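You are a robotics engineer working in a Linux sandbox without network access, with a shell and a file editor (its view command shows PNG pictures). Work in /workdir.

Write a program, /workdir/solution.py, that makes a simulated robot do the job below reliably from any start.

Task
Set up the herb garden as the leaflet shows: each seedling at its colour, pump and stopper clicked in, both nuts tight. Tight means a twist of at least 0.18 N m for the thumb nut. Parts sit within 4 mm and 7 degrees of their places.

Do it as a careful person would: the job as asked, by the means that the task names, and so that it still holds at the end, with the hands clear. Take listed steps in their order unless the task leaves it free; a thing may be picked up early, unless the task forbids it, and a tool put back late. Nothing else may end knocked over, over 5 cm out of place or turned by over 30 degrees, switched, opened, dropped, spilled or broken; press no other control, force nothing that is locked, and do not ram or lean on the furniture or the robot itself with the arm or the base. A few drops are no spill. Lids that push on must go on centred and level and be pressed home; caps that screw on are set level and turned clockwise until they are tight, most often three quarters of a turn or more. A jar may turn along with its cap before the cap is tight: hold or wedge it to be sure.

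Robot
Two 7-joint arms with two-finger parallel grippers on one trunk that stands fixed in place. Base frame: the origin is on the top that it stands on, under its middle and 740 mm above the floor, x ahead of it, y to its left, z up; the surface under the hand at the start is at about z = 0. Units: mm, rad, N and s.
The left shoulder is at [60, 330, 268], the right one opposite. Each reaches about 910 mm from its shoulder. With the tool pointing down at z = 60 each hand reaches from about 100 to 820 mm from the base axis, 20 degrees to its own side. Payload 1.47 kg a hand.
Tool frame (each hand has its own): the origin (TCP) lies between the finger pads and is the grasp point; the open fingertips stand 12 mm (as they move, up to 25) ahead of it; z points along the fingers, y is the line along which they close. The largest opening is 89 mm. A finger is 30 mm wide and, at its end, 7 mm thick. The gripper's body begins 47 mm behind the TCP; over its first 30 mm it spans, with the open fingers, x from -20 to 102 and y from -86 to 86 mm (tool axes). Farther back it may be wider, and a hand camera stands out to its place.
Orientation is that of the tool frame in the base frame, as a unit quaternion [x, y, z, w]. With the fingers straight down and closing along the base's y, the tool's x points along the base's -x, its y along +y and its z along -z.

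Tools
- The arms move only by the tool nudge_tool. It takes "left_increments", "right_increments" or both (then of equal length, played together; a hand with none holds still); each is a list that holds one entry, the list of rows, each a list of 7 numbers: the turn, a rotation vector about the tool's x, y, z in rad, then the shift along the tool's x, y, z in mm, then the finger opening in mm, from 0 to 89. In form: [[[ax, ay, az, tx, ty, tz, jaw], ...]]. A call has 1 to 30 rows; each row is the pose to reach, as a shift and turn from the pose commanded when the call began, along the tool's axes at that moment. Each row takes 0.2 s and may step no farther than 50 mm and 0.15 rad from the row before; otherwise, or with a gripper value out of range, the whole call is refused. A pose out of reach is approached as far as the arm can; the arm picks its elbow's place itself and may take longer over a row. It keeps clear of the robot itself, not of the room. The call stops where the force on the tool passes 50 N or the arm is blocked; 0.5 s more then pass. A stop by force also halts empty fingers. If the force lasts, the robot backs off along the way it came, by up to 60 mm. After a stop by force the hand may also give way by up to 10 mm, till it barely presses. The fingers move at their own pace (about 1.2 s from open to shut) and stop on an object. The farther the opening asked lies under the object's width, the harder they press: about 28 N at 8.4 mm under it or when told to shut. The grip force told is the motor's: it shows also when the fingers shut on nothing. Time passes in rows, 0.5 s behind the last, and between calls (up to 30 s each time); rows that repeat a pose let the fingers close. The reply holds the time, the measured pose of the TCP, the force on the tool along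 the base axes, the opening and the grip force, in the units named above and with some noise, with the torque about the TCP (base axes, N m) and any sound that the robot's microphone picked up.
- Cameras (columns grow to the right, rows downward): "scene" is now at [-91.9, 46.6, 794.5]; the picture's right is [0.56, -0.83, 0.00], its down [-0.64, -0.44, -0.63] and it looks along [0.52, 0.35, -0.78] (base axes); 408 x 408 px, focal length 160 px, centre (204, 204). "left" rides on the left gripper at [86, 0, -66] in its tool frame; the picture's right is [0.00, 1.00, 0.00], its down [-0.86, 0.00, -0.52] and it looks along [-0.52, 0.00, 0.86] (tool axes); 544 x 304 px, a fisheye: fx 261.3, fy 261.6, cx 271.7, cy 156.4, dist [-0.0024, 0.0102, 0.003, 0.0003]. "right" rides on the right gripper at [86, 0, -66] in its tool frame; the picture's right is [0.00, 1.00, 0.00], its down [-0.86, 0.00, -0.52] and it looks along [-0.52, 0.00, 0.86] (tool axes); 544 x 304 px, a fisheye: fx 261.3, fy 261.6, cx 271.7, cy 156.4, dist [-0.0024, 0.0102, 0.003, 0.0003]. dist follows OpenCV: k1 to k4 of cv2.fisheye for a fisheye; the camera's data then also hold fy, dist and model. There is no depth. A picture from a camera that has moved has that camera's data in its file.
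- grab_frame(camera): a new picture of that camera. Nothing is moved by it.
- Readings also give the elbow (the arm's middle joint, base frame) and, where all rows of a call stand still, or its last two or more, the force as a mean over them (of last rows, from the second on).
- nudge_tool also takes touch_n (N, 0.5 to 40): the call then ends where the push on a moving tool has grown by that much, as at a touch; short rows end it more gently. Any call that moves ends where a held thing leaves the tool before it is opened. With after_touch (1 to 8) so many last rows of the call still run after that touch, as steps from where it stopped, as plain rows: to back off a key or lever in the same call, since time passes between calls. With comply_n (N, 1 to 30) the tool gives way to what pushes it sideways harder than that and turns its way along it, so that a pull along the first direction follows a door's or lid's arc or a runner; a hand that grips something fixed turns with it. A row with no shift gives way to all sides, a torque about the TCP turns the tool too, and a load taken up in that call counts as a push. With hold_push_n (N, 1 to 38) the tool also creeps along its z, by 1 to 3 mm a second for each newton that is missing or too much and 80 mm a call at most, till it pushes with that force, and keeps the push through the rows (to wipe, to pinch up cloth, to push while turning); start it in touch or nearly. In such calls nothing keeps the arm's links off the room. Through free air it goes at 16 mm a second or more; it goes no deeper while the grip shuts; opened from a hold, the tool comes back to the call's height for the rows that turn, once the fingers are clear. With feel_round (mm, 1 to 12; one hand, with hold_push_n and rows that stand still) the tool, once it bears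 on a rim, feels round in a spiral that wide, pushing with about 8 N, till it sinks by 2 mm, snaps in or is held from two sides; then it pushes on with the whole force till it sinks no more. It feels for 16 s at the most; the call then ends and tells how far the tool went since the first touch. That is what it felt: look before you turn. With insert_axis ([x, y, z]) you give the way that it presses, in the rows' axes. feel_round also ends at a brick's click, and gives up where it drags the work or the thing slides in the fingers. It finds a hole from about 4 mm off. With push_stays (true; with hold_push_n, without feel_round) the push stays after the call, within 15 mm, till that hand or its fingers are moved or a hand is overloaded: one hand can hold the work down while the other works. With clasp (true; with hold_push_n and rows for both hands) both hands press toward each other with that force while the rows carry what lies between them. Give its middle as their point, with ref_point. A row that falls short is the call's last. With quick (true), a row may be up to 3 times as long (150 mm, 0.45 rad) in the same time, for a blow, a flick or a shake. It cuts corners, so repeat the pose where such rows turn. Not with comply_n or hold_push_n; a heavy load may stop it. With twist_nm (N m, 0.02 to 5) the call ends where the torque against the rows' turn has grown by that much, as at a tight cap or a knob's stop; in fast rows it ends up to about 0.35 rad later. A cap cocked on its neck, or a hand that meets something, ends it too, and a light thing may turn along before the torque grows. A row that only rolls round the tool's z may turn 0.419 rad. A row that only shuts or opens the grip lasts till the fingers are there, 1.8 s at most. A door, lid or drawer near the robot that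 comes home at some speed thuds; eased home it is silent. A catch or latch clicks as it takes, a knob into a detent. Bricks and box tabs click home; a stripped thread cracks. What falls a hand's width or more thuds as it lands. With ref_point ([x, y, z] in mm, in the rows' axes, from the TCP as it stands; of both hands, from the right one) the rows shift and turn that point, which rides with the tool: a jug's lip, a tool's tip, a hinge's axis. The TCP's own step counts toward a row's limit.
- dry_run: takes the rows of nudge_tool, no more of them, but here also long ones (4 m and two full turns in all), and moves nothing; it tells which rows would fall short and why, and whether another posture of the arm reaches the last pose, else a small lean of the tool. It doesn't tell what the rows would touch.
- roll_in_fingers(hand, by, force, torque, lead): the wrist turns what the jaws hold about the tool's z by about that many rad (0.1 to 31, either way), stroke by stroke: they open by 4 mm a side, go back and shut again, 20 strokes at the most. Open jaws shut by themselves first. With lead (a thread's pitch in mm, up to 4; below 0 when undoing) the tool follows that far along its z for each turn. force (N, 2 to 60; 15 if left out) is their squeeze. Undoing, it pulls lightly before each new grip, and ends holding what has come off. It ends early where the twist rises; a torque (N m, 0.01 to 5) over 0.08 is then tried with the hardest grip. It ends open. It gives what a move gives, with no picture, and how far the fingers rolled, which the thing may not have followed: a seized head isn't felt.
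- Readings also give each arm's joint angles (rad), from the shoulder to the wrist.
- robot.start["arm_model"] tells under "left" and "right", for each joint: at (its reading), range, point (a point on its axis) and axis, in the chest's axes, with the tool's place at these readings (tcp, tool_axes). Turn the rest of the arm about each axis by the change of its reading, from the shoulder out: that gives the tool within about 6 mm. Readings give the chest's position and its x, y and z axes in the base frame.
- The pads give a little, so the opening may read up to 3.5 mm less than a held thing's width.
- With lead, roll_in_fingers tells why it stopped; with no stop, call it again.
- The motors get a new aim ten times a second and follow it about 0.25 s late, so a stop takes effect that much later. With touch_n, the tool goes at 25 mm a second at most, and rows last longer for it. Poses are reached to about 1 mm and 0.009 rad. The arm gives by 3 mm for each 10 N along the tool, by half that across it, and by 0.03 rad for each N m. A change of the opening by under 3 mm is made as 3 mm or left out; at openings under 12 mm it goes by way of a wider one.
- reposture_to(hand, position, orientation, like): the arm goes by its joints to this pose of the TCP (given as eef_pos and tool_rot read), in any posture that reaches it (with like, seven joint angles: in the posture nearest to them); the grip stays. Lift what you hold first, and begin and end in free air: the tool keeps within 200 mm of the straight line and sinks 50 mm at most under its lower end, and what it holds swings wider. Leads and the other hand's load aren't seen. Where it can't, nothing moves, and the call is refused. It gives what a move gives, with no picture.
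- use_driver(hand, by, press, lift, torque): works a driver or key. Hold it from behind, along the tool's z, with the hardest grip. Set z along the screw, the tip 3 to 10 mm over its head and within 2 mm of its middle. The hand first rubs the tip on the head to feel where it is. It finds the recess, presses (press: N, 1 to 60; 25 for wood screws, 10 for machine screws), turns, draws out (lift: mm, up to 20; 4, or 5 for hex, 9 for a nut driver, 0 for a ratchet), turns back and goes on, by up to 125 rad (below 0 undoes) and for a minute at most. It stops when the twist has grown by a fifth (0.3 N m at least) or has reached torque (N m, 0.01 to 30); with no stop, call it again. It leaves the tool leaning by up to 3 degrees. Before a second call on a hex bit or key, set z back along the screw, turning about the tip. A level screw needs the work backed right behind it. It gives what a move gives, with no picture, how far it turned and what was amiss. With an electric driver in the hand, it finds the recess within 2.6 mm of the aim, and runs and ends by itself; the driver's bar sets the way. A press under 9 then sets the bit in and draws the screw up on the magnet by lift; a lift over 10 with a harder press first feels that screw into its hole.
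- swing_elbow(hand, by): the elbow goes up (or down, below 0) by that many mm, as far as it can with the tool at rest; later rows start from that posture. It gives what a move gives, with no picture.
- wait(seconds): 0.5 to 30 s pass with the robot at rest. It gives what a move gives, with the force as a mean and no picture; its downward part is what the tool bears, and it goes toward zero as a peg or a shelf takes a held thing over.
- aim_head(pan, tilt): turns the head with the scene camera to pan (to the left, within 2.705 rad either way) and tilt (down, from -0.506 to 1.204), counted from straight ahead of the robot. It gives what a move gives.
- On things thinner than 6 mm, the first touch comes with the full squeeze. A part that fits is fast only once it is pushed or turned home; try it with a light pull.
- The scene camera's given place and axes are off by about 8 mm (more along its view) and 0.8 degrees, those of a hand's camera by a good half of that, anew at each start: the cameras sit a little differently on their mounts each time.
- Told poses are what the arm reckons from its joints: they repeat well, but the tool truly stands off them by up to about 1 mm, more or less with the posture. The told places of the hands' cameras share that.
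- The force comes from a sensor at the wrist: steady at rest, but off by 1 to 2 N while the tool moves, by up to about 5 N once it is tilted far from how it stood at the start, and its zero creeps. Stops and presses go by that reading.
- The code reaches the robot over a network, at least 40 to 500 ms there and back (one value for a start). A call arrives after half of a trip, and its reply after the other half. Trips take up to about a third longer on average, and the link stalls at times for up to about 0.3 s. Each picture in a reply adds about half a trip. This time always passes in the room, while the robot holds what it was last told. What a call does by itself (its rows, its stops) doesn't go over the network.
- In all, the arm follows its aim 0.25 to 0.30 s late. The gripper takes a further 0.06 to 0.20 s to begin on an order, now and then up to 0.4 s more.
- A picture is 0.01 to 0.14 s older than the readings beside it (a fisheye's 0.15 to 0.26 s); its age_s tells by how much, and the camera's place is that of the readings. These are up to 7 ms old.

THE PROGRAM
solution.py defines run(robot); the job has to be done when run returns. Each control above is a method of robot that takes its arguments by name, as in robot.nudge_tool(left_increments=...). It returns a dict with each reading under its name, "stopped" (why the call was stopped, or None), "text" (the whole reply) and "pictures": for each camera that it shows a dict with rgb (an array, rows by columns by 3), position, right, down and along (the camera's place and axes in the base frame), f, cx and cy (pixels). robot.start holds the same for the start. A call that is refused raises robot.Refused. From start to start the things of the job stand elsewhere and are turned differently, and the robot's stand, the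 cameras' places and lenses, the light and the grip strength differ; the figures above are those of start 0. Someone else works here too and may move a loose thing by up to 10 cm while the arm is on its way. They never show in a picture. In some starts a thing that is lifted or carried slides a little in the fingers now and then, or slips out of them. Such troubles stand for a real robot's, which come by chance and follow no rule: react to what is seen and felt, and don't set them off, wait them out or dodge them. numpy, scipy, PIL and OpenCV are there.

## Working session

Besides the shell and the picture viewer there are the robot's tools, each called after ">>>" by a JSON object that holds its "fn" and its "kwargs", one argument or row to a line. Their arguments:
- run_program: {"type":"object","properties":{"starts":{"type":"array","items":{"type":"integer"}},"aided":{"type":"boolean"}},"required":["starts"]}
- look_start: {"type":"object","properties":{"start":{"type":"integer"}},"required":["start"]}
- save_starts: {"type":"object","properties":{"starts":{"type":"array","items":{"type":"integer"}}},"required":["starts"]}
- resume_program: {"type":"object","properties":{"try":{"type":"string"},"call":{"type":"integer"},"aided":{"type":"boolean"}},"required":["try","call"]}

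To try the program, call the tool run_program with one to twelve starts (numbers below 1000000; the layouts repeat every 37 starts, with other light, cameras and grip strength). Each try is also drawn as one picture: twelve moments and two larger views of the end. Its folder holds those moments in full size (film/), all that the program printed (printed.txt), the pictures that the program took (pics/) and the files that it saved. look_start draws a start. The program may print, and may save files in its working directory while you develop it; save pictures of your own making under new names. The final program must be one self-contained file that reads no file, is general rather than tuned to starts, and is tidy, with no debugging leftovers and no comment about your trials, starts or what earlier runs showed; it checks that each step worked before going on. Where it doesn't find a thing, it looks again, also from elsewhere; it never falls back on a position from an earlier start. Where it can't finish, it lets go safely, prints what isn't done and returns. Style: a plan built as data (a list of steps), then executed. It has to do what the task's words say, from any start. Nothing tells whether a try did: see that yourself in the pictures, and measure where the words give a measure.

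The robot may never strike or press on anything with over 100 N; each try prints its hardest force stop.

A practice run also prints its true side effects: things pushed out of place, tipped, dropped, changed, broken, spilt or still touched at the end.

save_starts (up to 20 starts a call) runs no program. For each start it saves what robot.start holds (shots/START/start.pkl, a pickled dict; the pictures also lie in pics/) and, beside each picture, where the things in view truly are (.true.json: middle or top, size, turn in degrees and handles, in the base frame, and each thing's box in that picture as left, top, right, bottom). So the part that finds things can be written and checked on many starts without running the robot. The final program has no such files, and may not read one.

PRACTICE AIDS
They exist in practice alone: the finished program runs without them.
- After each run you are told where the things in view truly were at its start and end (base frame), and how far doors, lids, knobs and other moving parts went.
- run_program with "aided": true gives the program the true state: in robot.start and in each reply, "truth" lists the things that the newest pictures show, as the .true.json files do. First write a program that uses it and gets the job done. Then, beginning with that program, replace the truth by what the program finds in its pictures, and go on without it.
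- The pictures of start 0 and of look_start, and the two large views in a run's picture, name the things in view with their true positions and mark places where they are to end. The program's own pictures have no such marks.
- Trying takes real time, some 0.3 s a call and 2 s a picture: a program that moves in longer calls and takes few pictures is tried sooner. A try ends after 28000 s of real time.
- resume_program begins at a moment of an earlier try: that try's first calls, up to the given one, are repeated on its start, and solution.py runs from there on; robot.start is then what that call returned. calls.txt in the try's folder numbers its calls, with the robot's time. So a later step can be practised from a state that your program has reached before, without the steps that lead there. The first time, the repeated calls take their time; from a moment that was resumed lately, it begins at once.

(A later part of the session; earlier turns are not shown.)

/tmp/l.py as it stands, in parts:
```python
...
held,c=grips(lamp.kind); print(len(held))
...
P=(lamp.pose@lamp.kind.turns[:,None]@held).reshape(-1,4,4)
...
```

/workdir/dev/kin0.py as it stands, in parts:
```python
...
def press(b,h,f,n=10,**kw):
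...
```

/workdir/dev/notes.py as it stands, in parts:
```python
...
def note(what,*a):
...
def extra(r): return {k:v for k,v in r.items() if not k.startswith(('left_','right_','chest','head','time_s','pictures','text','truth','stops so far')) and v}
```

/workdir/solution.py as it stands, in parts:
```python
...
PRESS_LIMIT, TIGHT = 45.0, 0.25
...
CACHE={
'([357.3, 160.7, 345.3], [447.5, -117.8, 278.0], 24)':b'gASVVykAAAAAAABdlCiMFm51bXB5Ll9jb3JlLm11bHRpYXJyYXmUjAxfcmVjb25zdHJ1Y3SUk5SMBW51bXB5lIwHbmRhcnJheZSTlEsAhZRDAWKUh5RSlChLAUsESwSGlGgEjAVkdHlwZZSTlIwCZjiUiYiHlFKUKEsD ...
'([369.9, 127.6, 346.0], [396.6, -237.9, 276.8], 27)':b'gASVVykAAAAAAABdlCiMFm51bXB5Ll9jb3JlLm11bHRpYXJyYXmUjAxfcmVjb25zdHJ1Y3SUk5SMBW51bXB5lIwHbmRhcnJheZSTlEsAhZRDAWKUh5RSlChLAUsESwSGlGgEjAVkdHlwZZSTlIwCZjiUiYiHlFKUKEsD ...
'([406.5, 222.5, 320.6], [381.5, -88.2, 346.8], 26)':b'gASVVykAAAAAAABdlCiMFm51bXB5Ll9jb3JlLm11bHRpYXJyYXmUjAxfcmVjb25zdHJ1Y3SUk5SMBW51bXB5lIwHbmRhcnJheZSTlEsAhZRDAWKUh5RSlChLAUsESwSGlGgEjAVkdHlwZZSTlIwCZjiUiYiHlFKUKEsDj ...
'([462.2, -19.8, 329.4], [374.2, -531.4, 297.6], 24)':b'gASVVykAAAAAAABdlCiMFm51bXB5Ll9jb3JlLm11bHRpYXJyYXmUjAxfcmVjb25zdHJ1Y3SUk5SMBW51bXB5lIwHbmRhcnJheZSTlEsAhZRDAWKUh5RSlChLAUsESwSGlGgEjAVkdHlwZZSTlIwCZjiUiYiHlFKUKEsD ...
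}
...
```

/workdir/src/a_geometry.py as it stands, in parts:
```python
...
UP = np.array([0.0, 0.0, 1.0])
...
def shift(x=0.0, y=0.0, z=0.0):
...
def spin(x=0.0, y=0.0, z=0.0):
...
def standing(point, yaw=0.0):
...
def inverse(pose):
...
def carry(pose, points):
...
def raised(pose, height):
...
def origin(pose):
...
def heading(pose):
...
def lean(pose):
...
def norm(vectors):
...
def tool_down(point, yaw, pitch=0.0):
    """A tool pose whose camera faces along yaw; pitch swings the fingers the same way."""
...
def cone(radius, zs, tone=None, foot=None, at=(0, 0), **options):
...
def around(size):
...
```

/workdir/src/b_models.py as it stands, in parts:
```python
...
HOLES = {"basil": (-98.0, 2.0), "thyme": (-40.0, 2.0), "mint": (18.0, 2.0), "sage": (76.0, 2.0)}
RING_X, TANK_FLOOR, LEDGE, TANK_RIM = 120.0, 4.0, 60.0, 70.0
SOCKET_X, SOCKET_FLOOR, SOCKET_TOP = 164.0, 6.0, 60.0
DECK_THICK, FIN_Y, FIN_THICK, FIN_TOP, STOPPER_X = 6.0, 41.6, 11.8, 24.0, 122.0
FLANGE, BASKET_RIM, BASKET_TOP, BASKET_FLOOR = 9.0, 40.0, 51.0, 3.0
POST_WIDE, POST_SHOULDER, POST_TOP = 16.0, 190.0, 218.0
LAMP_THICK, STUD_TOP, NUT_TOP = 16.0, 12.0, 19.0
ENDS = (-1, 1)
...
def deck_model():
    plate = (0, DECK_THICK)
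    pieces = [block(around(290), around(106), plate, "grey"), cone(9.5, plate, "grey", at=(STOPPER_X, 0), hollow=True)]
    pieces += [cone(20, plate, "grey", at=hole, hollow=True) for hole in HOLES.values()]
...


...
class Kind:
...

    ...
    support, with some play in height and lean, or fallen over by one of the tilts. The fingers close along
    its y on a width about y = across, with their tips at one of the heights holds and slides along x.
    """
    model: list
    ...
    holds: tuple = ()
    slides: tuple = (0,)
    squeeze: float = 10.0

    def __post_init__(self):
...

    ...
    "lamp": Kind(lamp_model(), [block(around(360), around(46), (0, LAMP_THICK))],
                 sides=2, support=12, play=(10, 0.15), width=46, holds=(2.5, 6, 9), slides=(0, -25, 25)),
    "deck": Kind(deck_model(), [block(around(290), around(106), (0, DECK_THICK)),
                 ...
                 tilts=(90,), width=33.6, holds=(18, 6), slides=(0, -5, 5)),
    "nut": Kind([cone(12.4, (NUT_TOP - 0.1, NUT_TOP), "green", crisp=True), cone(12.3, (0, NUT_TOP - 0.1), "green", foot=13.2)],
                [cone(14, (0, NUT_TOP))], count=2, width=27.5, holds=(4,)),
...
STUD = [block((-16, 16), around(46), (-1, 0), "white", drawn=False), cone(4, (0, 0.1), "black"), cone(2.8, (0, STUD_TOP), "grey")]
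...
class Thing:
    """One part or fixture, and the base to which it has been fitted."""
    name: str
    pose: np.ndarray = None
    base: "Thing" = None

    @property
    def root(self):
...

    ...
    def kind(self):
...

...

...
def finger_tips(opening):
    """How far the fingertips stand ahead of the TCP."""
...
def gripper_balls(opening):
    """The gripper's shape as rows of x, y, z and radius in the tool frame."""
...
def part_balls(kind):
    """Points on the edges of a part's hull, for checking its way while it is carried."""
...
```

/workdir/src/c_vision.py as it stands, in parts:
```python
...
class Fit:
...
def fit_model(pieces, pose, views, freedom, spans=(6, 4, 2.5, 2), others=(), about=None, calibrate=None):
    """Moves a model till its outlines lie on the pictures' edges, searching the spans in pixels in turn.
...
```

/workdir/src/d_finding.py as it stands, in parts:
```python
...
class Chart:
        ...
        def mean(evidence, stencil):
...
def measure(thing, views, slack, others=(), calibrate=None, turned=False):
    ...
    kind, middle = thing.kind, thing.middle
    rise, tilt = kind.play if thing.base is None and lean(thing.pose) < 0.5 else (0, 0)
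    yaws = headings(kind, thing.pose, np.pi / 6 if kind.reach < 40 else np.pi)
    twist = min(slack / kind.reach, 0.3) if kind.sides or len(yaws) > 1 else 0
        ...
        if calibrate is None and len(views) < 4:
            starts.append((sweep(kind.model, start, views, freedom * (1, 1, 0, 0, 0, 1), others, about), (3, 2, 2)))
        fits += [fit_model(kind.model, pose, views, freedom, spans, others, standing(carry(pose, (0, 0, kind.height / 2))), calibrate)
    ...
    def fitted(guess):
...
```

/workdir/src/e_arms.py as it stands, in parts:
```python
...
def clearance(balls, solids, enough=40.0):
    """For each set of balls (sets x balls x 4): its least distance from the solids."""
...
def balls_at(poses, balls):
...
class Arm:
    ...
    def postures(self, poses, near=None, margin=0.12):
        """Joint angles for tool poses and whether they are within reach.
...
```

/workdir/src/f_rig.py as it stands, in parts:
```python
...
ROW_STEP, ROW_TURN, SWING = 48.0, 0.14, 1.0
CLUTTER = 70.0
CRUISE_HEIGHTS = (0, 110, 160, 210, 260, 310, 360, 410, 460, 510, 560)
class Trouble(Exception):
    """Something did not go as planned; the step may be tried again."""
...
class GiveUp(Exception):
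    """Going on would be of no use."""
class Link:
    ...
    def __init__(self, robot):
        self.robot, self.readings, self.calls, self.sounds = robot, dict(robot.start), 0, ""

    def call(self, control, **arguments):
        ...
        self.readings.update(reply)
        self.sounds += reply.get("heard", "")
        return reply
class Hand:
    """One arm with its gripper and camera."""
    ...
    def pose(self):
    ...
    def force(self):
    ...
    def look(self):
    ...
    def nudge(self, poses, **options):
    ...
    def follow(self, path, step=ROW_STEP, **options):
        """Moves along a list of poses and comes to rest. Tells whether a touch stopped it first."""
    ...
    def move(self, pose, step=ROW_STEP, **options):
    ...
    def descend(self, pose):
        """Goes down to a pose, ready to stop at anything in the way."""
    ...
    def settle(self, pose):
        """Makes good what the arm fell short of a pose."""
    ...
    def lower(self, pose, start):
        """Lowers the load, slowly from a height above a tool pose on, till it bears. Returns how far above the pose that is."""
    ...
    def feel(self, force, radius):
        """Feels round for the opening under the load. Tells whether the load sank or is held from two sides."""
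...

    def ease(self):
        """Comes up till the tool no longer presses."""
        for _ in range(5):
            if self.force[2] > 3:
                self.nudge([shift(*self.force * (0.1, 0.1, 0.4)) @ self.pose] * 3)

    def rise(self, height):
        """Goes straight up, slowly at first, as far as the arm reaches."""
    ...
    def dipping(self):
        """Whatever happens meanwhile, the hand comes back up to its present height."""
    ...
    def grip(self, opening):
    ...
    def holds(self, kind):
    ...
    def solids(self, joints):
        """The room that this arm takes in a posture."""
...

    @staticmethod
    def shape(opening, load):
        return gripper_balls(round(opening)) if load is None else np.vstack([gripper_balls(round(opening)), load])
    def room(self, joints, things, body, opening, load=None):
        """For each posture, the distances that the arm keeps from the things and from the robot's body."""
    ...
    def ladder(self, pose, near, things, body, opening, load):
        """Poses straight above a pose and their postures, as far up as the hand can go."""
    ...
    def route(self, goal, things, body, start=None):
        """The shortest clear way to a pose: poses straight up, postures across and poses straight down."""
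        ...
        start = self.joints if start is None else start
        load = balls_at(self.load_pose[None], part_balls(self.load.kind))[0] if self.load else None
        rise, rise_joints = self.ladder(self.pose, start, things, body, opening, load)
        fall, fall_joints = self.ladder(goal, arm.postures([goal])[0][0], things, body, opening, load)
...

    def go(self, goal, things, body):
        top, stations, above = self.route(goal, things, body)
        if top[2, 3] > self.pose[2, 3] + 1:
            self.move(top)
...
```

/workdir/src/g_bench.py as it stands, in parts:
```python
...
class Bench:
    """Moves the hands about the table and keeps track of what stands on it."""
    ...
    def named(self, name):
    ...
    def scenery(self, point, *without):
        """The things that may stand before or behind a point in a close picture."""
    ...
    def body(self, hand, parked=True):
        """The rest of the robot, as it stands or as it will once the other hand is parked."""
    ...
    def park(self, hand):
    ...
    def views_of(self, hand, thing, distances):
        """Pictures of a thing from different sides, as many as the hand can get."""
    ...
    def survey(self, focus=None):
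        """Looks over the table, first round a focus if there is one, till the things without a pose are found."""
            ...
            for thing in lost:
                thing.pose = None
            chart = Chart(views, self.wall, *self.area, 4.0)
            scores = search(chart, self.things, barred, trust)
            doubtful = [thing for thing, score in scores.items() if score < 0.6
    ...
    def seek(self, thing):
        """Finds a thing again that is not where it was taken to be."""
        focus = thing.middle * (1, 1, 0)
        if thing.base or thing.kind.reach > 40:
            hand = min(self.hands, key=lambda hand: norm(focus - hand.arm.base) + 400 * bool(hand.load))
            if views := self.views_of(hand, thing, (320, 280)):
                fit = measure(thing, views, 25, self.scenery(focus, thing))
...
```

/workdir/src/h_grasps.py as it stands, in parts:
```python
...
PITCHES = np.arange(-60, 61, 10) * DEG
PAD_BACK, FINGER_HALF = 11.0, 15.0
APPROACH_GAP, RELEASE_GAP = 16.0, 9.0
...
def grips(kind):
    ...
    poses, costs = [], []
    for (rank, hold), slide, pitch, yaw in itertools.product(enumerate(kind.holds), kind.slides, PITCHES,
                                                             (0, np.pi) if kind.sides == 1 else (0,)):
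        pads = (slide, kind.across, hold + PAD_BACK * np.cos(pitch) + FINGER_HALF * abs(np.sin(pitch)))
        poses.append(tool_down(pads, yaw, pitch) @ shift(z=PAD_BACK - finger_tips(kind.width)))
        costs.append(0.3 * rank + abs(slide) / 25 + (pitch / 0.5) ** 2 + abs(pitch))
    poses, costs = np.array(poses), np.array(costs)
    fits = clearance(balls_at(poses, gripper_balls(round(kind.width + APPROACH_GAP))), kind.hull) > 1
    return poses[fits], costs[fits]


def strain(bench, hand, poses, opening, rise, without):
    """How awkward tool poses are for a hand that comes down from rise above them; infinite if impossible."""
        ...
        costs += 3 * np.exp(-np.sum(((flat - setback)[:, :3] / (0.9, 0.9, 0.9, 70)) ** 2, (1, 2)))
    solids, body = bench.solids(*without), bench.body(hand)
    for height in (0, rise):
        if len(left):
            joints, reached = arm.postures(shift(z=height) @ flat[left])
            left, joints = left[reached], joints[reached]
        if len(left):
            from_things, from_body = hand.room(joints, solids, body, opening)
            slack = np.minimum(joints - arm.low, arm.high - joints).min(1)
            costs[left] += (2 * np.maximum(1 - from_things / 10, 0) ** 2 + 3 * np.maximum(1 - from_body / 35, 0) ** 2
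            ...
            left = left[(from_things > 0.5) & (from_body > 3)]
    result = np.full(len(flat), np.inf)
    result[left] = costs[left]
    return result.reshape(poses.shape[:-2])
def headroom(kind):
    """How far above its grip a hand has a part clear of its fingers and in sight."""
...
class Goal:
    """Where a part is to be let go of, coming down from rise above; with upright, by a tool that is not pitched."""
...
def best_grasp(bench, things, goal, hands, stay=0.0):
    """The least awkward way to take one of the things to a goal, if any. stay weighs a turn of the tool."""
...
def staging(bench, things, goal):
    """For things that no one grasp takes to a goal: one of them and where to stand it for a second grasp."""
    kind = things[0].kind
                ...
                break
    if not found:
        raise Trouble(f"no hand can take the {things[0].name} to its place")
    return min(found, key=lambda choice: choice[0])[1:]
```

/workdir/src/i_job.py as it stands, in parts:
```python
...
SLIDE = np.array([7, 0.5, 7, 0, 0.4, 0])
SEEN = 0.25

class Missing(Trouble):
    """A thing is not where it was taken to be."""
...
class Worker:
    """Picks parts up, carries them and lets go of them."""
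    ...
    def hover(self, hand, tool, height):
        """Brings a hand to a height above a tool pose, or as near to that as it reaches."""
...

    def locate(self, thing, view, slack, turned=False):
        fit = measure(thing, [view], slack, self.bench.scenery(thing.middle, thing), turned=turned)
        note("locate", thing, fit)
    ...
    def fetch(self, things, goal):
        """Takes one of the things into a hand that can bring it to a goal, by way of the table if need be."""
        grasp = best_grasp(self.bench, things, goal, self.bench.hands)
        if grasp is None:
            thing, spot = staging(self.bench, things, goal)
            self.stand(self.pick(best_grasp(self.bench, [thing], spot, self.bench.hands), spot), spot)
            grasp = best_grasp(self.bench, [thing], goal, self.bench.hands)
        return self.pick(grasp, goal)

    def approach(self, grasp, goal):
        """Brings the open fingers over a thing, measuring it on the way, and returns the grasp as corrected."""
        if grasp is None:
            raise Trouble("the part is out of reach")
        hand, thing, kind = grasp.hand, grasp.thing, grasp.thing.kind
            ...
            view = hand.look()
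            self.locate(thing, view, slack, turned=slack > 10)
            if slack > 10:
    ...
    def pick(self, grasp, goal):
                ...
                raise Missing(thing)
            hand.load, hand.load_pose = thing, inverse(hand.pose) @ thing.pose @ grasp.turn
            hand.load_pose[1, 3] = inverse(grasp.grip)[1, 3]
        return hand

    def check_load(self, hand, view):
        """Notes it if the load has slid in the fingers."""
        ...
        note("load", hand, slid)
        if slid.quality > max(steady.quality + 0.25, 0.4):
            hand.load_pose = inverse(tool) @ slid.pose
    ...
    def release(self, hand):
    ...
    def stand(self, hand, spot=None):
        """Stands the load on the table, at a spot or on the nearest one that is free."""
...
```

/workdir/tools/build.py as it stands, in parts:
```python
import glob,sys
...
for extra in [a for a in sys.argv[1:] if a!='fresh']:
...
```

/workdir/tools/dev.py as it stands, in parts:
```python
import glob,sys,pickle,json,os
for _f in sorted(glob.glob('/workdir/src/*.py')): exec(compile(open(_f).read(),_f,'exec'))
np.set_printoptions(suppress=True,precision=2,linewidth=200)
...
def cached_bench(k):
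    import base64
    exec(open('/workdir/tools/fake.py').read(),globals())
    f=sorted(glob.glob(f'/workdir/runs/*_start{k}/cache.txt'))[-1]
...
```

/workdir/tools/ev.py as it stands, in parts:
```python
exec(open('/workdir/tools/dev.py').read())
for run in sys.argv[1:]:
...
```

```bash
cd /workdir && python3 - <<'E'
def sub(f,a,b,n=1):
    s=open('src/'+f).read(); assert s.count(a)>=1,(f,a); open('src/'+f,'w').write(s.replace(a,b) if n==0 else s.replace(a,b,n))
sub('b_models.py','''[cone(12.4, (NUT_TOP - 0.1, NUT_TOP), "green", crisp=True), cone(12.3, (0, NUT_TOP - 0.1), "green", foot=13.2)]''','''[cone(12.2, (NUT_TOP - 0.1, NUT_TOP), "green", crisp=True), cone(12.1, (1.5, NUT_TOP - 0.1), "green", foot=12.6)]''')
sub('b_models.py','''with their tips at one of the heights holds and slides along x.
''','''with their tips at one of the heights holds. They may come down
    off its middle by one of the slides along x and one of the asides along y.
''')
sub('b_models.py','''    slides: tuple = (0,)
''','''    slides: tuple = (0,)
    asides: tuple = (0,)
''')
sub('b_models.py','slides=(0, -25, 25)),','slides=(0, -25, 25), asides=(0, -4, 4)),')
sub('b_models.py','''    """One part or fixture, and the base to which it has been fitted."""''','''    """One part or fixture, and the base to which it has been fitted. One that is askew may lie at any height and lean."""''')
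sub('b_models.py','''    base: "Thing" = None
''','''    base: "Thing" = None
    askew: bool = False
''')
sub('b_models.py','LAMP_THICK, STUD_TOP, NUT_TOP = 16.0, 12.0, 19.0','LAMP_THICK, STUD_TOP, NUT_TOP, NUT_SEAT = 16.0, 12.0, 19.0, 14.0')
sub('b_models.py','DECK_THICK, FIN_Y,','DECK_LONG, DECK_WIDE = 290.0, 106.0\nDECK_THICK, FIN_Y,')
sub('b_models.py','around(290), around(106)','around(DECK_LONG), around(DECK_WIDE)',0)
sub('d_finding.py','''    rise, tilt = kind.play if thing.base is None and lean(thing.pose) < 0.5 else (0, 0)
''','''    rise, tilt = (slack, 0.25) if thing.askew else kind.play if thing.base is None and lean(thing.pose) < 0.5 else (0, 0)
''')
sub('d_finding.py','''freedom * (1, 1, 0, 0, 0, 1), others''','''freedom * (1, 1, *[thing.askew] * 3, 1), others''')
sub('h_grasps.py','''    for (rank, hold), slide, pitch, yaw in itertools.product(enumerate(kind.holds), kind.slides, PITCHES,
                                                             (0, np.pi) if kind.sides == 1 else (0,)):
        pads = (slide, kind.across, hold''','''    for (rank, hold), slide, aside, pitch, yaw in itertools.product(enumerate(kind.holds), kind.slides, kind.asides, PITCHES,
                                                                    (0, np.pi) if kind.sides == 1 else (0,)):
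        pads = (slide, kind.across + aside, hold''')
sub('h_grasps.py','abs(slide) / 25 +','abs(slide) / 25 + abs(aside) / 4 +')
sub('h_grasps.py','''kind.hull) > 1
''','''kind.hull) > 1
''')
sub('i_job.py','''            hand.load_pose[1, 3] = inverse(grasp.grip)[1, 3]
''','''            hand.load_pose[1, 3] -= carry(hand.load_pose, (0, kind.across, 0))[1]
            if thing.askew and hand.move(raised(hand.pose, 10), step=2, touch_n=10):
                self.release(hand)
                raise Trouble(f"the {thing.name} is stuck")
            thing.askew = False
''')
sub('i_job.py','''        if slid.quality > max(steady.quality + 0.25, 0.4):''','''        if slid.count > 30 and slid.quality > max(steady.quality + 0.25, 0.4):''')
sub('f_rig.py','''    def ease(self):
        """Comes up till the tool no longer presses."""
        for _ in range(5):
            if self.force[2] > 3:
                self.nudge([shift(*self.force * (0.1, 0.1, 0.4)) @ self.pose] * 3)
''','''    def press(self, floor):
        """Presses down harder and harder, till a click or the height floor, and takes the strain off again."""
        aim = origin(self.pose)
        for _ in range(16):
            if self.link.clicked or self.force[2] > PRESS_LIMIT or self.pose[2, 3] < floor:
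                break
            step = np.r_[0.15 * self.force[:2], -np.clip((PRESS_LIMIT + 2 - self.force[2]) / 2, 1, 3.5)]
            stopped = self.nudge([shift(*step) @ self.pose] * 3)["stopped"]
            aim = origin(self.pose) if stopped else aim + step
            note("press", self, raised(self.pose, floor + 7 - self.pose[2, 3]), self.link.clicked)
        self.move(shift(*origin(self.pose) - aim) @ self.pose, step=4)
        note("eased", self)

    def screw(self, torque):
        """Turns what stands between the fingers clockwise till it resists with a torque. Returns how far, or None."""
        rolled = 0.0
        for _ in range(5):
            reply = self.link.call("roll_in_fingers", hand=self.side, by=15, force=20, torque=torque, lead=1.0)
            note("rolled", self, self.pose, extra(reply))
            rolled += reply.get("fingers rolled", 0.0)
            if "rose to the torque" in (reply["stopped"] or ""):
                return rolled
        return None
''')
sub('f_rig.py','CLUTTER = 70.0','CLUTTER, PRESS_LIMIT = 70.0, 45.0')
sub('f_rig.py','''        self.robot, self.readings, self.calls, self.sounds = robot, dict(robot.start), 0, ""''','''        self.robot, self.readings, self.calls, self.clicked = robot, dict(robot.start), 0, False''')
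sub('f_rig.py','''        self.sounds += reply.get("heard", "")''','''        self.clicked |= any(sound in reply.get("heard", "") for sound in ("snap", "click"))''')
sub('g_bench.py','''        if thing.base or thing.kind.reach > 40:
            hand = min(self.hands, key=lambda hand: norm(focus - hand.arm.base) + 400 * bool(hand.load))
            if views := self.views_of(hand, thing, (320, 280)):''','''        if thing.base or thing.askew or thing.kind.reach > 40:
            hand = min(self.hands, key=lambda hand: norm(focus - hand.arm.base))
            if views := self.views_of(hand, thing, (320, 280) if thing.kind.reach > 40 else (220, 220)):''')
sub('g_bench.py','''        thing.pose = None
        self.survey(focus)
''','''        former, thing.pose, thing.askew = thing.pose, None, False
        try:
            self.survey(focus)
        finally:
            thing.pose = former if thing.pose is None else thing.pose
''')
E
cat > src/j_steps.py <<'E'
# ---------------------------------------------------------------- the steps of the leaflet

TIGHT = 0.25
PECKS = ((0, 0), (2, 0), (-2, 0), (0, 1.5), (0, -1.5), (4, 0), (-4, 0), (2, 1.5), (-2, -1.5), (2, -1.5), (-2, 1.5))
ATTEMPTS = 8


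def set_in(hand, tool, depth):
    """Lowers the load into a loose seat, feeling for the opening where it catches."""
    for radius in (4, 4, 7, 0):
        above = hand.lower(tool, depth + 5)
        if above < 3 + depth / 6:
            return
        if radius:
            hand.feel(8, radius)
            tool = raised(hand.pose, tool[2, 3] - hand.pose[2, 3])
    raise Trouble(f"the {hand.load.name} does not go in")


def tuck_in(hand, tool, depth):
    """Dips one corner of the deck into the tank, slides it up to the walls and then lays the deck level."""
    seat = tool @ hand.load_pose
    end = -1 if inverse(hand.load_pose)[0, 3] > 0 else 1
    corner = np.array([end * DECK_LONG / 2, -DECK_WIDE / 2, 0])

    def tucked(along, across, height, slant):
        slope = slant * (depth + 0.5)
        return (seat @ shift(*corner + (end * along, -across, height)) @ spin(slope / DECK_WIDE, end * slope / DECK_LONG)
                @ shift(*-corner) @ inverse(hand.load_pose))

    hand.move(tucked(-4, -4, depth + 12, 1), step=10)
    hand.settle(tucked(-4, -4, depth + 12, 1))
    if hand.move(tucked(-4, -4, 4.5, 1), step=3, touch_n=4):
        raise Trouble("the deck does not go in")
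    note("dipped", hand, tucked(-4, -4, 4.5, 1))
    hand.move(tucked(3, 2.5, 4.5, 1), step=2)
    note("slid", hand, tucked(3, 2.5, 4.5, 1))
    hand.follow([tucked(2.5, 2, 4.5, slant) for slant in (0.8, 0.6, 0.4, 0.2, 0)])
    note("levelled", hand, tucked(2.5, 2, 4.5, 0))
    if hand.lower(tucked(2, 1.5, 0, 0), 4.5) > 4:
        raise Trouble("the deck does not go in")


def peck_in(hand, tool, depth):
    """Tries a long load's foot at places round its opening in turn, as feeling round would only tilt it."""
    across = tool[:3, 1]
    for forth, aside in PECKS:
        aim = shift(*forth * np.cross(across, UP) + aside * across) @ tool
        if hand.lower(aim, depth + 4) < depth - 8:
            return set_in(hand, aim, depth)
        hand.rise(5)
    raise Trouble(f"the {hand.load.name} does not go in")


def drop_in(hand, tool, depth):
    """Holds the load well inside its opening, from where it settles by itself."""
    if hand.move(raised(tool, depth + 5), step=5, touch_n=5) or hand.move(tool, step=4, touch_n=4):
        note("touched", hand, tool)
        if hand.pose[2, 3] > tool[2, 3] + 6:
            raise Trouble(f"the {hand.load.name} does not go in")


def click_in(hand, tool, depth):
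    """Presses the load home till it clicks."""
    hand.link.clicked = False
    if hand.lower(tool, depth + 5) > depth - 2.5:
        hand.feel(8, 4)
    hand.press(tool[2, 3] - 7)
    if not hand.link.clicked:
        raise Trouble(f"the {hand.load.name} does not click in")


def tighten(worker, nut):
    """Runs a nut down its stud till it is tight."""
    goal = Goal(nut.pose, headroom(nut.kind), upright=True)
    grasp = worker.approach(best_grasp(worker.bench, [nut], goal, worker.bench.hands, stay=1), goal)
    with grasp.hand.dipping():
        grasp.hand.descend(raised(grasp.tool, 3))
        rolled = grasp.hand.screw(TIGHT)
    if rolled is None:
        raise Missing(nut)


@dataclass
class Step:
    """One part, its seat on a base, how it gets there and from how far above the seat it is guided in.

    looks are the heights for pictures on the way; a part that hides its base has it measured beforehand instead.
    drop is the height at which it is let go of, and mark is a model of what shows the seat itself.
    """
    part: str
    base: str
    seat: np.ndarray
    fit: Callable
    depth: float
    looks: tuple
    hides: bool = False
    drop: float = 0.0
    mark: list = None
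    finish: Callable = None


PLAN = [
    Step("pump", "tank", shift(RING_X, 0, TANK_FLOOR), click_in, 8, (85, 22)),
    Step("deck", "tank", shift(z=LEDGE), tuck_in, 10, (60,), hides=True),
    Step("stopper", "deck", shift(STOPPER_X, 0, DECK_THICK - FLANGE), click_in, 9, (60, 25)),
    *(Step("basket", "deck", shift(*hole, DECK_THICK - BASKET_RIM), drop_in, 30, (70, 45), drop=10.5) for hole in HOLES.values()),
    *(Step(herb, "deck", shift(*hole, DECK_THICK - BASKET_RIM + BASKET_FLOOR), set_in, 25, (95, 62)) for herb, hole in HOLES.items()),
    *(Step("post", "tank", shift(end * SOCKET_X, 0, SOCKET_FLOOR), peck_in, 54, (90, 66)) for end in ENDS),
    Step("lamp", "tank", shift(z=SOCKET_FLOOR + POST_SHOULDER), set_in, 28, (60,), hides=True),
    *(Step("nut", "lamp", shift(end * SOCKET_X, 0, NUT_SEAT), set_in, 8, (70, 45), drop=6, mark=STUD, finish=tighten) for end in ENDS),
]


class Fitting:
    """One step of the plan under way. An attempt goes on from wherever the one before was cut short."""

    def __init__(self, worker, step):
        self.worker, self.bench, self.step = worker, worker.bench, step
        self.base = self.bench.named(step.base)[0]
        self.hand, self.part, self.finished, self.misses = None, None, False, 0

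    @property
    def goal(self):
        return Goal(raised(self.base.pose @ self.step.seat, self.step.drop), self.step.looks[0], self.step.finish is tighten)

    def attempt(self):
        if self.part is None:
            self.hand = self.holder()
            self.place()
        if self.step.finish and not self.finished:
            self.step.finish(self.worker, self.part)
            self.part.pose, self.finished = raised(self.part.pose, -self.step.drop), True
        self.inspect()

    def holder(self):
        """The hand with the part in it. A part that has missed its seat twice is put down and taken anew."""
        for hand in self.bench.hands:
            if hand.load and self.misses < 2:
                return hand
        self.worker.free_hands()
        loose = [thing for thing in self.bench.named(self.step.part) if thing.base is None]
        loose = [thing for thing in loose if thing.askew] or loose
        if self.step.hides:
            self.preview(loose)
        self.misses = 0
        return self.worker.fetch(loose, self.goal)

    def preview(self, loose):
        grasp = best_grasp(self.bench, loose, self.goal, self.bench.hands)
        hand = grasp.hand if grasp else min(self.bench.hands, key=lambda hand: norm(self.base.middle - hand.arm.base))
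        if views := self.bench.views_of(hand, self.base, (260, 260)):
            self.worker.locate(self.base, views, 6)

    def place(self):
        step, worker, hand, part = self.step, self.worker, self.hand, self.hand.load
        self.misses += 1
        if (turn := worker.aim(hand, self.goal)) is None:
            self.misses += 1
            raise Trouble(f"the {step.part} cannot reach its place as it is held")
        for height in step.looks:
            worker.hover(hand, self.goal.pose @ turn @ inverse(hand.load_pose), height)
            view = hand.look()
            worker.check_load(hand, view)
            if not step.hides:
                worker.locate(self.base, [view], 8 if height == step.looks[0] else 3)
        seat = self.goal.pose
        if step.mark:
            marked = self.base.pose @ shift(*origin(step.seat)[:2], self.base.kind.height)
            fit = fit_model(step.mark, marked, [view], np.array([2.0, 2, 0, 0, 0, 0]), (5, 3, 2, 2))
            note("locate", Thing("stud", marked), fit)
            seat = fit.pose @ inverse(marked) @ seat if fit.quality > SEEN else seat
        tool = seat @ turn @ inverse(hand.load_pose)
        worker.hover(hand, tool, step.looks[-1])
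        with hand.dipping():
            step.fit(hand, tool, step.depth)
            worker.release(hand)
        self.part, self.finished, part.base = part, False, self.base
        part.pose = raised(seat, 0 if step.finish else -step.drop) @ turn

    def inspect(self):
        """Makes sure by a picture that the part sits in its seat, and where in doubt by more of them."""
        bench, part, hand = self.bench, self.part, self.hand
        hand.rise(40)
        views = [hand.look()]
        for more in ((), (200 + part.kind.reach / 2,) * 2):
            views += bench.views_of(hand, part, more)
            with contextlib.suppress(Missing):
                self.worker.locate(self.base, views, 6)
            others = bench.scenery(part.middle, part)
            seated = measure(part, views, 3, others)
            note("locate", part, seated)
            if seated.quality > 0.45 and norm(origin(seated.pose) - origin(part.pose)) < 3.5:
                return
        astray = measure(Thing(part.name, part.pose, askew=True), views, 15, others)
        note("locate", part, astray)
        gap = norm(carry(astray.pose, part.kind.corners).mean(0) - carry(part.pose, part.kind.corners).mean(0))
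        if max(astray.quality, seated.quality) < SEEN or (gap > 3.5 and astray.quality > seated.quality + 0.1):
            part.pose = astray.pose
            raise Missing(part)

    def recover(self, trouble):
        """Finds what has slipped out of the fingers or is not where it was."""
        for hand in self.bench.hands:
            if hand.load and not hand.holds(hand.load.kind):
                part, seat, hand.load = hand.load, self.base.pose @ self.step.seat, None
                below = origin(hand.pose @ hand.load_pose)
                part.askew = bool(norm((below - origin(seat))[:2]) < 20)
                part.pose = standing(origin(seat) if part.askew else below * (1, 1, 0), heading(hand.pose @ hand.load_pose))
                hand.grip(part.kind.width + APPROACH_GAP)
                self.bench.seek(part)
        if isinstance(trouble, Missing):
            self.worker.free_hands()
            if trouble.thing is self.part:
                self.part.base, self.part.askew, self.part = None, True, None
            self.bench.doubts.append(trouble.thing.middle)
            self.bench.seek(trouble.thing)


def persist(attempt, recover=None):
    """Makes attempts till one works."""
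    trouble = None
    for _ in range(ATTEMPTS):
        try:
            if trouble and recover:
                recover(trouble)
            return attempt()
        except Trouble as error:
            trouble = error
            note("TROUBLE", trouble)
            print(f"Trying again: {trouble}")
    raise GiveUp(str(trouble))


def run(robot):
    bench = Bench(robot)
    worker, to_do = Worker(bench), list(PLAN)
    try:
        persist(bench.explore)
        while to_do:
            note("STEP", to_do[0].part)
            fitting = Fitting(worker, to_do[0])
            persist(fitting.attempt, fitting.recover)
            to_do.pop(0)
    except GiveUp as reason:
        print(f"Stopped, as {reason}. Not done: {', '.join(step.part for step in to_do)}.")
    finally:
        worker.stand_down()
E
python3 - <<'E'
def sub(f,a,b,n=1):
    s=open('/workdir/src/'+f).read(); assert s.count(a)>=1,(f,a); open('/workdir/src/'+f,'w').write(s.replace(a,b) if n==0 else s.replace(a,b,n))
sub('i_job.py','''    def locate(self, thing, view, slack, turned=False):
        fit = measure(thing, [view], slack''','''    def locate(self, thing, views, slack, turned=False):
        fit = measure(thing, views, slack''')
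sub('i_job.py','self.locate(thing, view, slack','self.locate(thing, [view], slack')
s=open('/workdir/src/i_job.py').read()
s+='''
    def free_hands(self):
        for hand in self.bench.hands:
            if hand.load:
                self.stand(hand)

    def stand_down(self):
        """Puts down whatever is still held and takes both hands out of the way."""
        self.bench.link.calls = 0
        for _ in range(3):
            with contextlib.suppress(Trouble):
                for hand in self.bench.hands:
                    hand.load = hand.load if hand.load and hand.holds(hand.load.kind) else None
                self.free_hands()
                for hand in sorted(self.bench.hands, key=lambda hand: hand.pose[2, 3]):
                    self.bench.park(hand)
                return
'''
open('/workdir/src/i_job.py','w').write(s)
E
cat > dev/quick.py <<'E'
import base64,time,traceback
_explore=Bench.explore
def _cached(b):
    st=b.link.robot.start; key=str((st['left_eef_pos'],st['right_eef_pos'],int(np.sum(st['pictures']['scene']['rgb'])//2000000)))
    if key in CACHE:
        poses,mounts,spots=_pickle.loads(base64.b64decode(CACHE[key]))
        for t,p in zip(b.things,poses): t.pose=p
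        for h,m in zip(b.hands,mounts): h.mount[:]=m
        b.spots=spots.astype(float); b.unexplored=[]
    else:
        _explore(b)
        open('cache.txt','w').write(repr(key)+':'+repr(base64.b64encode(_pickle.dumps(([t.pose for t in b.things],[h.mount for h in b.hands],b.spots.astype(np.float16)))))+',\n')
Bench.explore=_cached
E
cat > /tmp/t.py <<'E'
exec(open('/workdir/tools/dev.py').read()); exec(open('/workdir/tools/fake.py').read())
os.chdir('/tmp'); exec(open('/workdir/dev/notes.py').read()); import time,traceback
Hand.look=lambda s:type('V',(),{'screens':[0],'mount':s.mount,'tool':s.pose})()
measure=lambda thing,*a,**k:Fit(thing.pose,1,1,np.zeros(6)); fit_model=lambda m,p,*a,**k:Fit(p,1,1,np.zeros(6)); Hand.holds=lambda s,k:True; sweep=lambda m,p,*a:p
Hand.lower=lambda s,p,st:(s.move(p),0)[1]
for k in map(int,sys.argv[1:]):
    b=cached_bench(k)
    Fake.roll_in_fingers=lambda s,**k:s.reply(stopped='the twist rose to the torque')
    _r=Fake.reply; Fake.reply=lambda s,**k:_r(s,heard='snap',**k)
    w=Worker(b)
    for step in PLAN:
        t=time.time(); f=Fitting(w,step); persist(f.attempt,f.recover)
        print(step.part,b.link.calls,round(time.time()-t,1),end='; ')
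    w.stand_down(); print()
E
python3 /tmp/t.py 15 18; grep pick /tmp/notes.txt | grep -E "lamp|pump|deck"
```

```text
pump 44 18.3; deck 76 1.4; stopper 94 0.5; basket 118 3.2; basket 148 2.7; basket 169 2.1; basket 194 1.8; basil 211 1.7; thyme 229 1.6; mint 247 1.5; sage 265 1.5; post 290 0.7; post 309 0.7; Trying again: no hand can take the lamp to its place
Trying again: no hand can take the lamp to its place
Trying again: no hand can take the lamp to its place
Trying again: no hand can take the lamp to its place
Trying again: no hand can take the lamp to its place
Trying again: no hand can take the lamp to its place
Trying again: no hand can take the lamp to its place
Trying again: no hand can take the lamp to its place
   0     0 pick pump left c3.7 pitch 30 at [165.9 -111.6 16.8]
  19    35 pick pump right c0.8 pitch 10 at [243.9 -71.9 0.0]
  53    96 pick deck left c1.2 pitch 10 at [311.7 446.9 14.0]Traceback (most recent call last):
  File "/tmp/t.py", line 12, in <module>
    t=time.time(); f=Fitting(w,step); persist(f.attempt,f.recover)
                                      ~~~~~~~^^^^^^^^^^^^^^^^^^^^^
  File "/workdir/src/j_steps.py", line 232, in persist
    raise GiveUp(str(trouble))
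GiveUp: no hand can take the lamp to its place
```

```bash
cd /workdir && python3 /tmp/l.py | sed -n '1,12p' | cut -c1-400; cat >> /tmp/l.py <<'E'
B=balls_at(P,gripper_balls(62)); S=b.solids(lamp); cs=np.array([clearance(B,[s]) for s in S]); m=cs.min(0)
for i in np.argsort(-m)[:6]:
    print(m[i].round(1),held[i%len(held)][:3,3].round(),round(np.degrees(np.arccos(-held[i%len(held)][2,2]))),cs[:,i].argmin(),len(S))
    for h in b.hands:
        q,ok=h.arm.postures(P[i][None]); print('   ',h.side,ok,h.room(q,S,b.body(h),62))
E
python3 /tmp/l.py | tail -18
```

```text
[411.49 169.86  11.91] 89.20065526170632 [302.87 185.81 196.  ] -88.88824632973683
270
left 0 540
[([11.0, 0.0, 27.0], np.float64(inf)), ([9.0, 0.0, 29.0], np.float64(inf)), ([8.0, 0.0, 30.0], np.float64(inf))]
right 0 387
[([11.0, 0.0, 27.0], np.float64(inf)), ([9.0, 0.0, 29.0], np.float64(inf)), ([8.0, 0.0, 30.0], np.float64(inf))]
34 [138.88 135.5  134.75 134.   132.   130.62 129.   128.   128.   128.   128.   128.   128.   128.   128.   127.   126.94 124.56 124.06 124.   124.   123.5  120.06 118.19 117.62 117.62 115.75 113.56
 112.12 112.06]
None
62 0.4 [-27.   4.  34.] {'deck0': np.float64(0.9), 'tank1': np.float64(0.4), 'basket10': np.float64(15.8)}
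58 -0.1 [27. -4. 34.] {'deck0': np.float64(-0.1), 'tank1': np.float64(1.4), 'basket10': np.float64(17.2)}
54 0.7 [31. -4. 37.] {'deck0': np.float64(0.7), 'tank1': np.float64(3.6), 'basket10': np.float64(15.6)}
0 [  17. -263.] -3; 1 [262. -88.] 87; 2 [-40. 151.] 16; 3 [ -87. -173.] -30; 4 [ 214. -151.] 71; 5 [  76. -202.] 29; 6 [ -1. 269.] 6; 7 [ -3. 149.] -6; 8 [ 81. 148.] -14; 9 [  6. 117.] -2; 10 [  23. -139.] -1; 11 [-58. 125.] -5; 12 [ 30. 125.] 5; 13 [-209.  145.] 67; 14 [-257.  161.] 79; 15 [ 17. 109.] -2; 16 [-266.  -11.] -73; 17 [ 27. 126.] 3; 18 [-123. -150.] -10; 19 [ 32. 130.] -7; 20 [-16. 188.] -4; 21 [  7. 162.] -2; 22 [ 321. -116.] -89; 23 [309.  -2.] 81; 24 [-294.    6.] -82; 25 [ 15. 130.] 5; 26 [ 20. 129.] 3; 27 [-12. 174.] 0; 28 [244. -23.] 89; 29 [ 66. 128.] -7; 30 [-20. 185.] -3; 31 [ 21. 153.] -5; 32 [ 48. 185.] 2; 33 [-208. -151.] -46; 34 [ 270. -176.] -76; 35 [ 241. -122.] 63; 36 [ 20. 161.] -11; 0.4 [-27.   4.  34.] 10 5 38
    left [ True] (array([0.41]), array([40.]))
    right [ True] (array([0.41]), array([40.]))
0.4 [27. -4. 34.] 10 5 38
    left [ True] (array([0.41]), array([40.]))
    right [ True] (array([0.41]), array([40.]))
0.4 [23. -4. 34.] 10 5 38
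    left [ True] (array([0.4]), array([40.]))
    right [ True] (array([0.4]), array([40.]))
0.4 [-23.   4.  34.] 10 5 38
    left [ True] (array([0.4]), array([40.]))
    right [ True] (array([0.4]), array([40.]))
0.4 [-2.  4. 34.] 10 5 38
    left [ True] (array([0.4]), array([40.]))
    right [ True] (array([0.4]), array([40.]))
0.4 [ 2. -4. 34.] 10 5 38
    left [ True] (array([0.4]), array([40.]))
    right [ True] (array([0.4]), array([40.]))
```

```bash
cd /workdir && python3 - <<'E'
def sub(f,a,b,n=1):
    s=open('/workdir/src/'+f).read(); assert s.count(a)>=1,(f,a); open('/workdir/src/'+f,'w').write(s.replace(a,b) if n==0 else s.replace(a,b,n))
sub('b_models.py','''with their tips at one of the heights holds. They may come down
    off its middle by one of the slides along x and one of the asides along y.
''','''with their tips at one of the heights holds and slides along x.
    To keep clear of a neighbour they may lean sideways by one of the rolls.
''')
sub('b_models.py','asides: tuple','rolls: tuple'); sub('b_models.py','asides=(0, -4, 4)','rolls=(0, -0.12, 0.12)')
sub('h_grasps.py','''slide, aside, pitch, yaw in itertools.product(enumerate(kind.holds), kind.slides, kind.asides, PITCHES,
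                                                                    (0,''','''slide, roll, pitch, yaw in itertools.product(enumerate(kind.holds), kind.slides, kind.rolls, PITCHES,
                                                                   (0,''')
sub('h_grasps.py','kind.across + aside,','kind.across,')
sub('h_grasps.py','tool_down(pads, yaw, pitch) @ shift','tool_down(pads, yaw, pitch) @ spin(x=roll) @ shift')
sub('h_grasps.py','abs(aside) / 4','10 * abs(roll)')
sub('i_job.py','''            hand.load, hand.load_pose = thing, inverse(hand.pose) @ thing.pose @ grasp.turn
            hand.load_pose[1, 3] -= carry(hand.load_pose, (0, kind.across, 0))[1]
''','''            hand.load, hand.load_pose = thing, squared(kind, inverse(hand.pose) @ thing.pose @ grasp.turn)
''')
sub('h_grasps.py','''def strain(''','''def squared(kind, held):
    """A part's pose in the tool frame once the closing fingers have turned and centred it."""
    pads = shift(z=finger_tips(kind.width) - PAD_BACK)
    held = pads @ spin(*np.cross(held[:3, 1], (0, np.sign(held[1, 1]), 0))) @ inverse(pads) @ held
    return shift(y=-carry(held, (0, kind.across, 0))[1]) @ held


def strain(''')
E
python3 /tmp/t.py 15 18; grep pick /tmp/notes.txt | grep -E "lamp|pump|deck"
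```

```text
pump 44 18.8; deck 76 1.5; stopper 94 0.5; basket 118 3.0; basket 148 2.5; basket 169 1.9; basket 194 1.5; basil 211 1.5; thyme 229 1.4; mint 247 1.4; sage 265 1.4; post 290 0.7; post 309 0.6; lamp 336 3.1; nut 374 1.3; nut 399 1.8; 
pump 25 3.4; Trying again: the right hand has no clear way to [  60. -730.  500.]
Trying again: the right hand has no clear way to [  60. -730.  500.]
Trying again: the right hand has no clear way to [  60. -730.  500.]
Trying again: the right hand has no clear way to [  60. -730.  500.]
Trying again: the right hand has no clear way to [  60. -730.  500.]
Trying again: the right hand has no clear way to [  60. -730.  500.]
Trying again: the right hand has no clear way to [  60. -730.  500.]
Trying again: the right hand has no clear way to [  60. -730.  500.]
   0     0 pick pump left c3.7 pitch 30 at [165.9 -111.6 16.8]
  19    35 pick pump right c0.8 pitch 10 at [243.9 -71.9 0.0]
  53    96 pick deck left c1.2 pitch 10 at [311.7 446.9 14.0]
 319   583 pick lamp right c3.6 pitch 12 at [411.5 169.9 11.9]
   0     0 pick pump right c10.2 pitch 30 at [78.1 74.1 16.8]
  25    47 pick deck left c5.4 pitch 30 at [362.3 561.6 14.7]
  26    48 pick deck left c5.5 pitch 30 at [362.3 561.6 14.7]
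  27    49 pick deck left c7.6 pitch 10 at [362.3 561.6 14.7]
  28    50 pick deck left c7.6 pitch 10 at [362.3 561.6 14.7]
  29    50 pick deck left c9.5 pitch 40 at [362.3 561.6 14.7]
  30    51 pick deck left c9.5 pitch 20 at [362.3 561.6 14.7]
  31    52 pick deck left c11.0 pitch 50 at [362.3 561.6 14.7]
  32    53 pick deck left c11.2 pitch 50 at [362.3 561.6 14.7]Traceback (most recent call last):
  File "/tmp/t.py", line 12, in <module>
    t=time.time(); f=Fitting(w,step); persist(f.attempt,f.recover)
                                      ~~~~~~~^^^^^^^^^^^^^^^^^^^^^
  File "/workdir/src/j_steps.py", line 232, in persist
    raise GiveUp(str(trouble))
GiveUp: the right hand has no clear way to [  60. -730.  500.]
```

```bash
cd /workdir && cat > /tmp/sub.py <<'E'
def sub(f,a,b,n=1):
    s=open('/workdir/src/'+f).read(); assert s.count(a)>=1,(f,a); open('/workdir/src/'+f,'w').write(s.replace(a,b) if n==0 else s.replace(a,b,n))
E
python3 - <<'E'
exec(open('/tmp/sub.py').read())
sub('h_grasps.py','''    solids, body = bench.solids(*without), bench.body(hand)
''','''    solids, body = bench.solids(*without), bench.body(hand)
    if len(left):
        overhead = balls_at(shift(z=350) @ flat[left] - shift(z=1) * 0, gripper_balls(round(opening)))
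''') if 0 else None
sub('h_grasps.py','''    result = np.full(len(flat), np.inf)
''','''    if len(left):
        aloft = flat[left]
        aloft[:, 2, 3] = 260
        costs[left] += 4 * (clearance(balls_at(aloft, gripper_balls(round(opening))), body) < 5)
    result = np.full(len(flat), np.inf)
''')
sub('h_grasps.py','''    """For things that no one grasp takes to a goal: one of them and where to stand it for a second grasp."""''','''    """For taking one of the things to a goal by way of the table: the cost, the thing and where to stand it."""''')
sub('h_grasps.py','''    if not found:
        raise Trouble(f"no hand can take the {things[0].name} to its place")
    return min(found, key=lambda choice: choice[0])[1:]''','''    return min(found, key=lambda choice: choice[0], default=(np.inf, None, None))''')
sub('i_job.py','''        if grasp is None:
            thing, spot = staging(self.bench, things, goal)
            self.stand(self.pick(best_grasp(self.bench, [thing], spot, self.bench.hands), spot), spot)
            grasp = best_grasp(self.bench, [thing], goal, self.bench.hands)
''','''        if grasp is None or grasp.cost > AWKWARD:
            cost, thing, spot = staging(self.bench, things, goal)
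            if cost < (grasp.cost if grasp else np.inf):
                self.stand(self.pick(best_grasp(self.bench, [thing], spot, self.bench.hands), spot), spot)
                grasp = best_grasp(self.bench, [thing], goal, self.bench.hands)
''')
sub('i_job.py','SEEN = 0.25','SEEN, AWKWARD = 0.25, 6.5')
sub('i_job.py','raise Trouble("the part is out of reach")','raise Trouble("no hand can take the part to its place")')
sub('f_rig.py','''    def go(self, goal, things, body):
        top, stations, above = self.route(goal, things, body)
''','''    def back_out(self, things, body):
        """Moves level to where there is more room, as from under the other arm's shoulder."""
        load = balls_at(self.load_pose[None], part_balls(self.load.kind))[0] if self.load else None
        top = self.ladder(self.pose, self.joints, things, body, self.width, load)[0][-1]
        ways = np.array([[shift(*carry(spin(z=k * np.pi / 6), (run, 0, 0))) @ top for run in range(0, 91, 15)] for k in range(12)])
        joints, reached = self.arm.postures(ways.reshape(-1, 4, 4), self.joints, margin=0.03)
        room = np.where(reached, np.minimum(*self.room(joints, things, body, self.width, load)), -99).reshape(12, -1)
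        best = np.argmax(np.where(room.min(1) > min(room[0, 0], 5) - 1, room.sum(1), -np.inf))
        if room[best, -1] > room[0, 0] + 5:
            self.follow([top, ways[best, -1]], 25)

    def go(self, goal, things, body):
        try:
            top, stations, above = self.route(goal, things, body)
        except NoWay:
            self.back_out(things, body)
            top, stations, above = self.route(goal, things, body)
''')
sub('f_rig.py','''        load = balls_at(self.load_pose[None], part_balls(self.load.kind))[0] if self.load else None
        top =''','''        load = self.load_balls()
        top =''')
sub('f_rig.py','''        load = balls_at(self.load_pose[None], part_balls(self.load.kind))[0] if self.load else None
        rise,''','''        load = self.load_balls()
        rise,''')
sub('f_rig.py','''    @staticmethod
    def shape''','''    def load_balls(self):
        return balls_at(self.load_pose[None], part_balls(self.load.kind))[0] if self.load else None

    @staticmethod
    def shape''')
E
python3 /tmp/t.py 18; grep pick /tmp/notes.txt | grep -E "lamp|pump|deck"; ls /tmp/*.py; sed -n 1,40p tools/lay.py
```

```text
pump 46 12.3; deck 75 1.5; stopper 94 0.5; basket 118 3.2; basket 137 2.7; basket 170 1.4; basket 191 1.3; basil 212 1.9; thyme 230 1.8; mint 261 1.5; sage 280 1.4; post 299 0.7; post 318 0.5; lamp 340 2.7; nut 366 1.6; nut 418 6.6; 
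   0     0 pick pump right c3.4 pitch 30 at [78.1 74.1 16.8]
  21    39 pick pump left c4.3 pitch 20 at [132.5 3.0 0.0]
  50    92 pick deck left c5.4 pitch 30 at [362.3 561.6 14.7]
 323   594 pick lamp left c0.8 pitch 10 at [430.2 181.5 12.2]
/tmp/a.py
/tmp/b.py
/tmp/cov.py
/tmp/dims.py
/tmp/ev2.py
/tmp/ev3.py
/tmp/feas.py
/tmp/g.py
/tmp/g2.py
/tmp/g3.py
/tmp/g4.py
/tmp/l.py
/tmp/nut.py
/tmp/nut2.py
/tmp/post.py
/tmp/r.py
/tmp/sub.py
/tmp/t.py
/tmp/t10.py
/tmp/t11.py
/tmp/t2.py
/tmp/t3.py
/tmp/t4.py
/tmp/t5.py
/tmp/t6.py
/tmp/t7.py
/tmp/t8.py
/tmp/t9.py
import json,glob,pickle,sys
for s in range(0,37):
    try: st=pickle.load(open(f'shots/{s}/start.pkl','rb'))
    except: continue
    T={}
    for f in glob.glob(f'shots/{s}/pics/*.true.json'):
        for t in json.load(open(f))['things']:
            T[(t['name'],tuple(t['centre']))]=t
    print('---',s,st['left_eef_pos'],st['right_eef_pos'],st['head pan, tilt'],st['chest position'])
    print('; '.join(f"{t['name'].split()[-1] if 'seedl' not in t['name'] else t['name'].split()[0]} {[int(c) for c in t['centre']]} y{int(t['yaw'])}"+(f" t{t['tilt']}" if t['tilt'] else '') for k,t in sorted(T.items())))
```

```bash
cd /workdir && python3 tools/build.py dev/notes.py dev/quick.py dev/record.py && python3 -c "import ast;ast.parse(open('solution.py').read())"
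```

```text
(no output)
```

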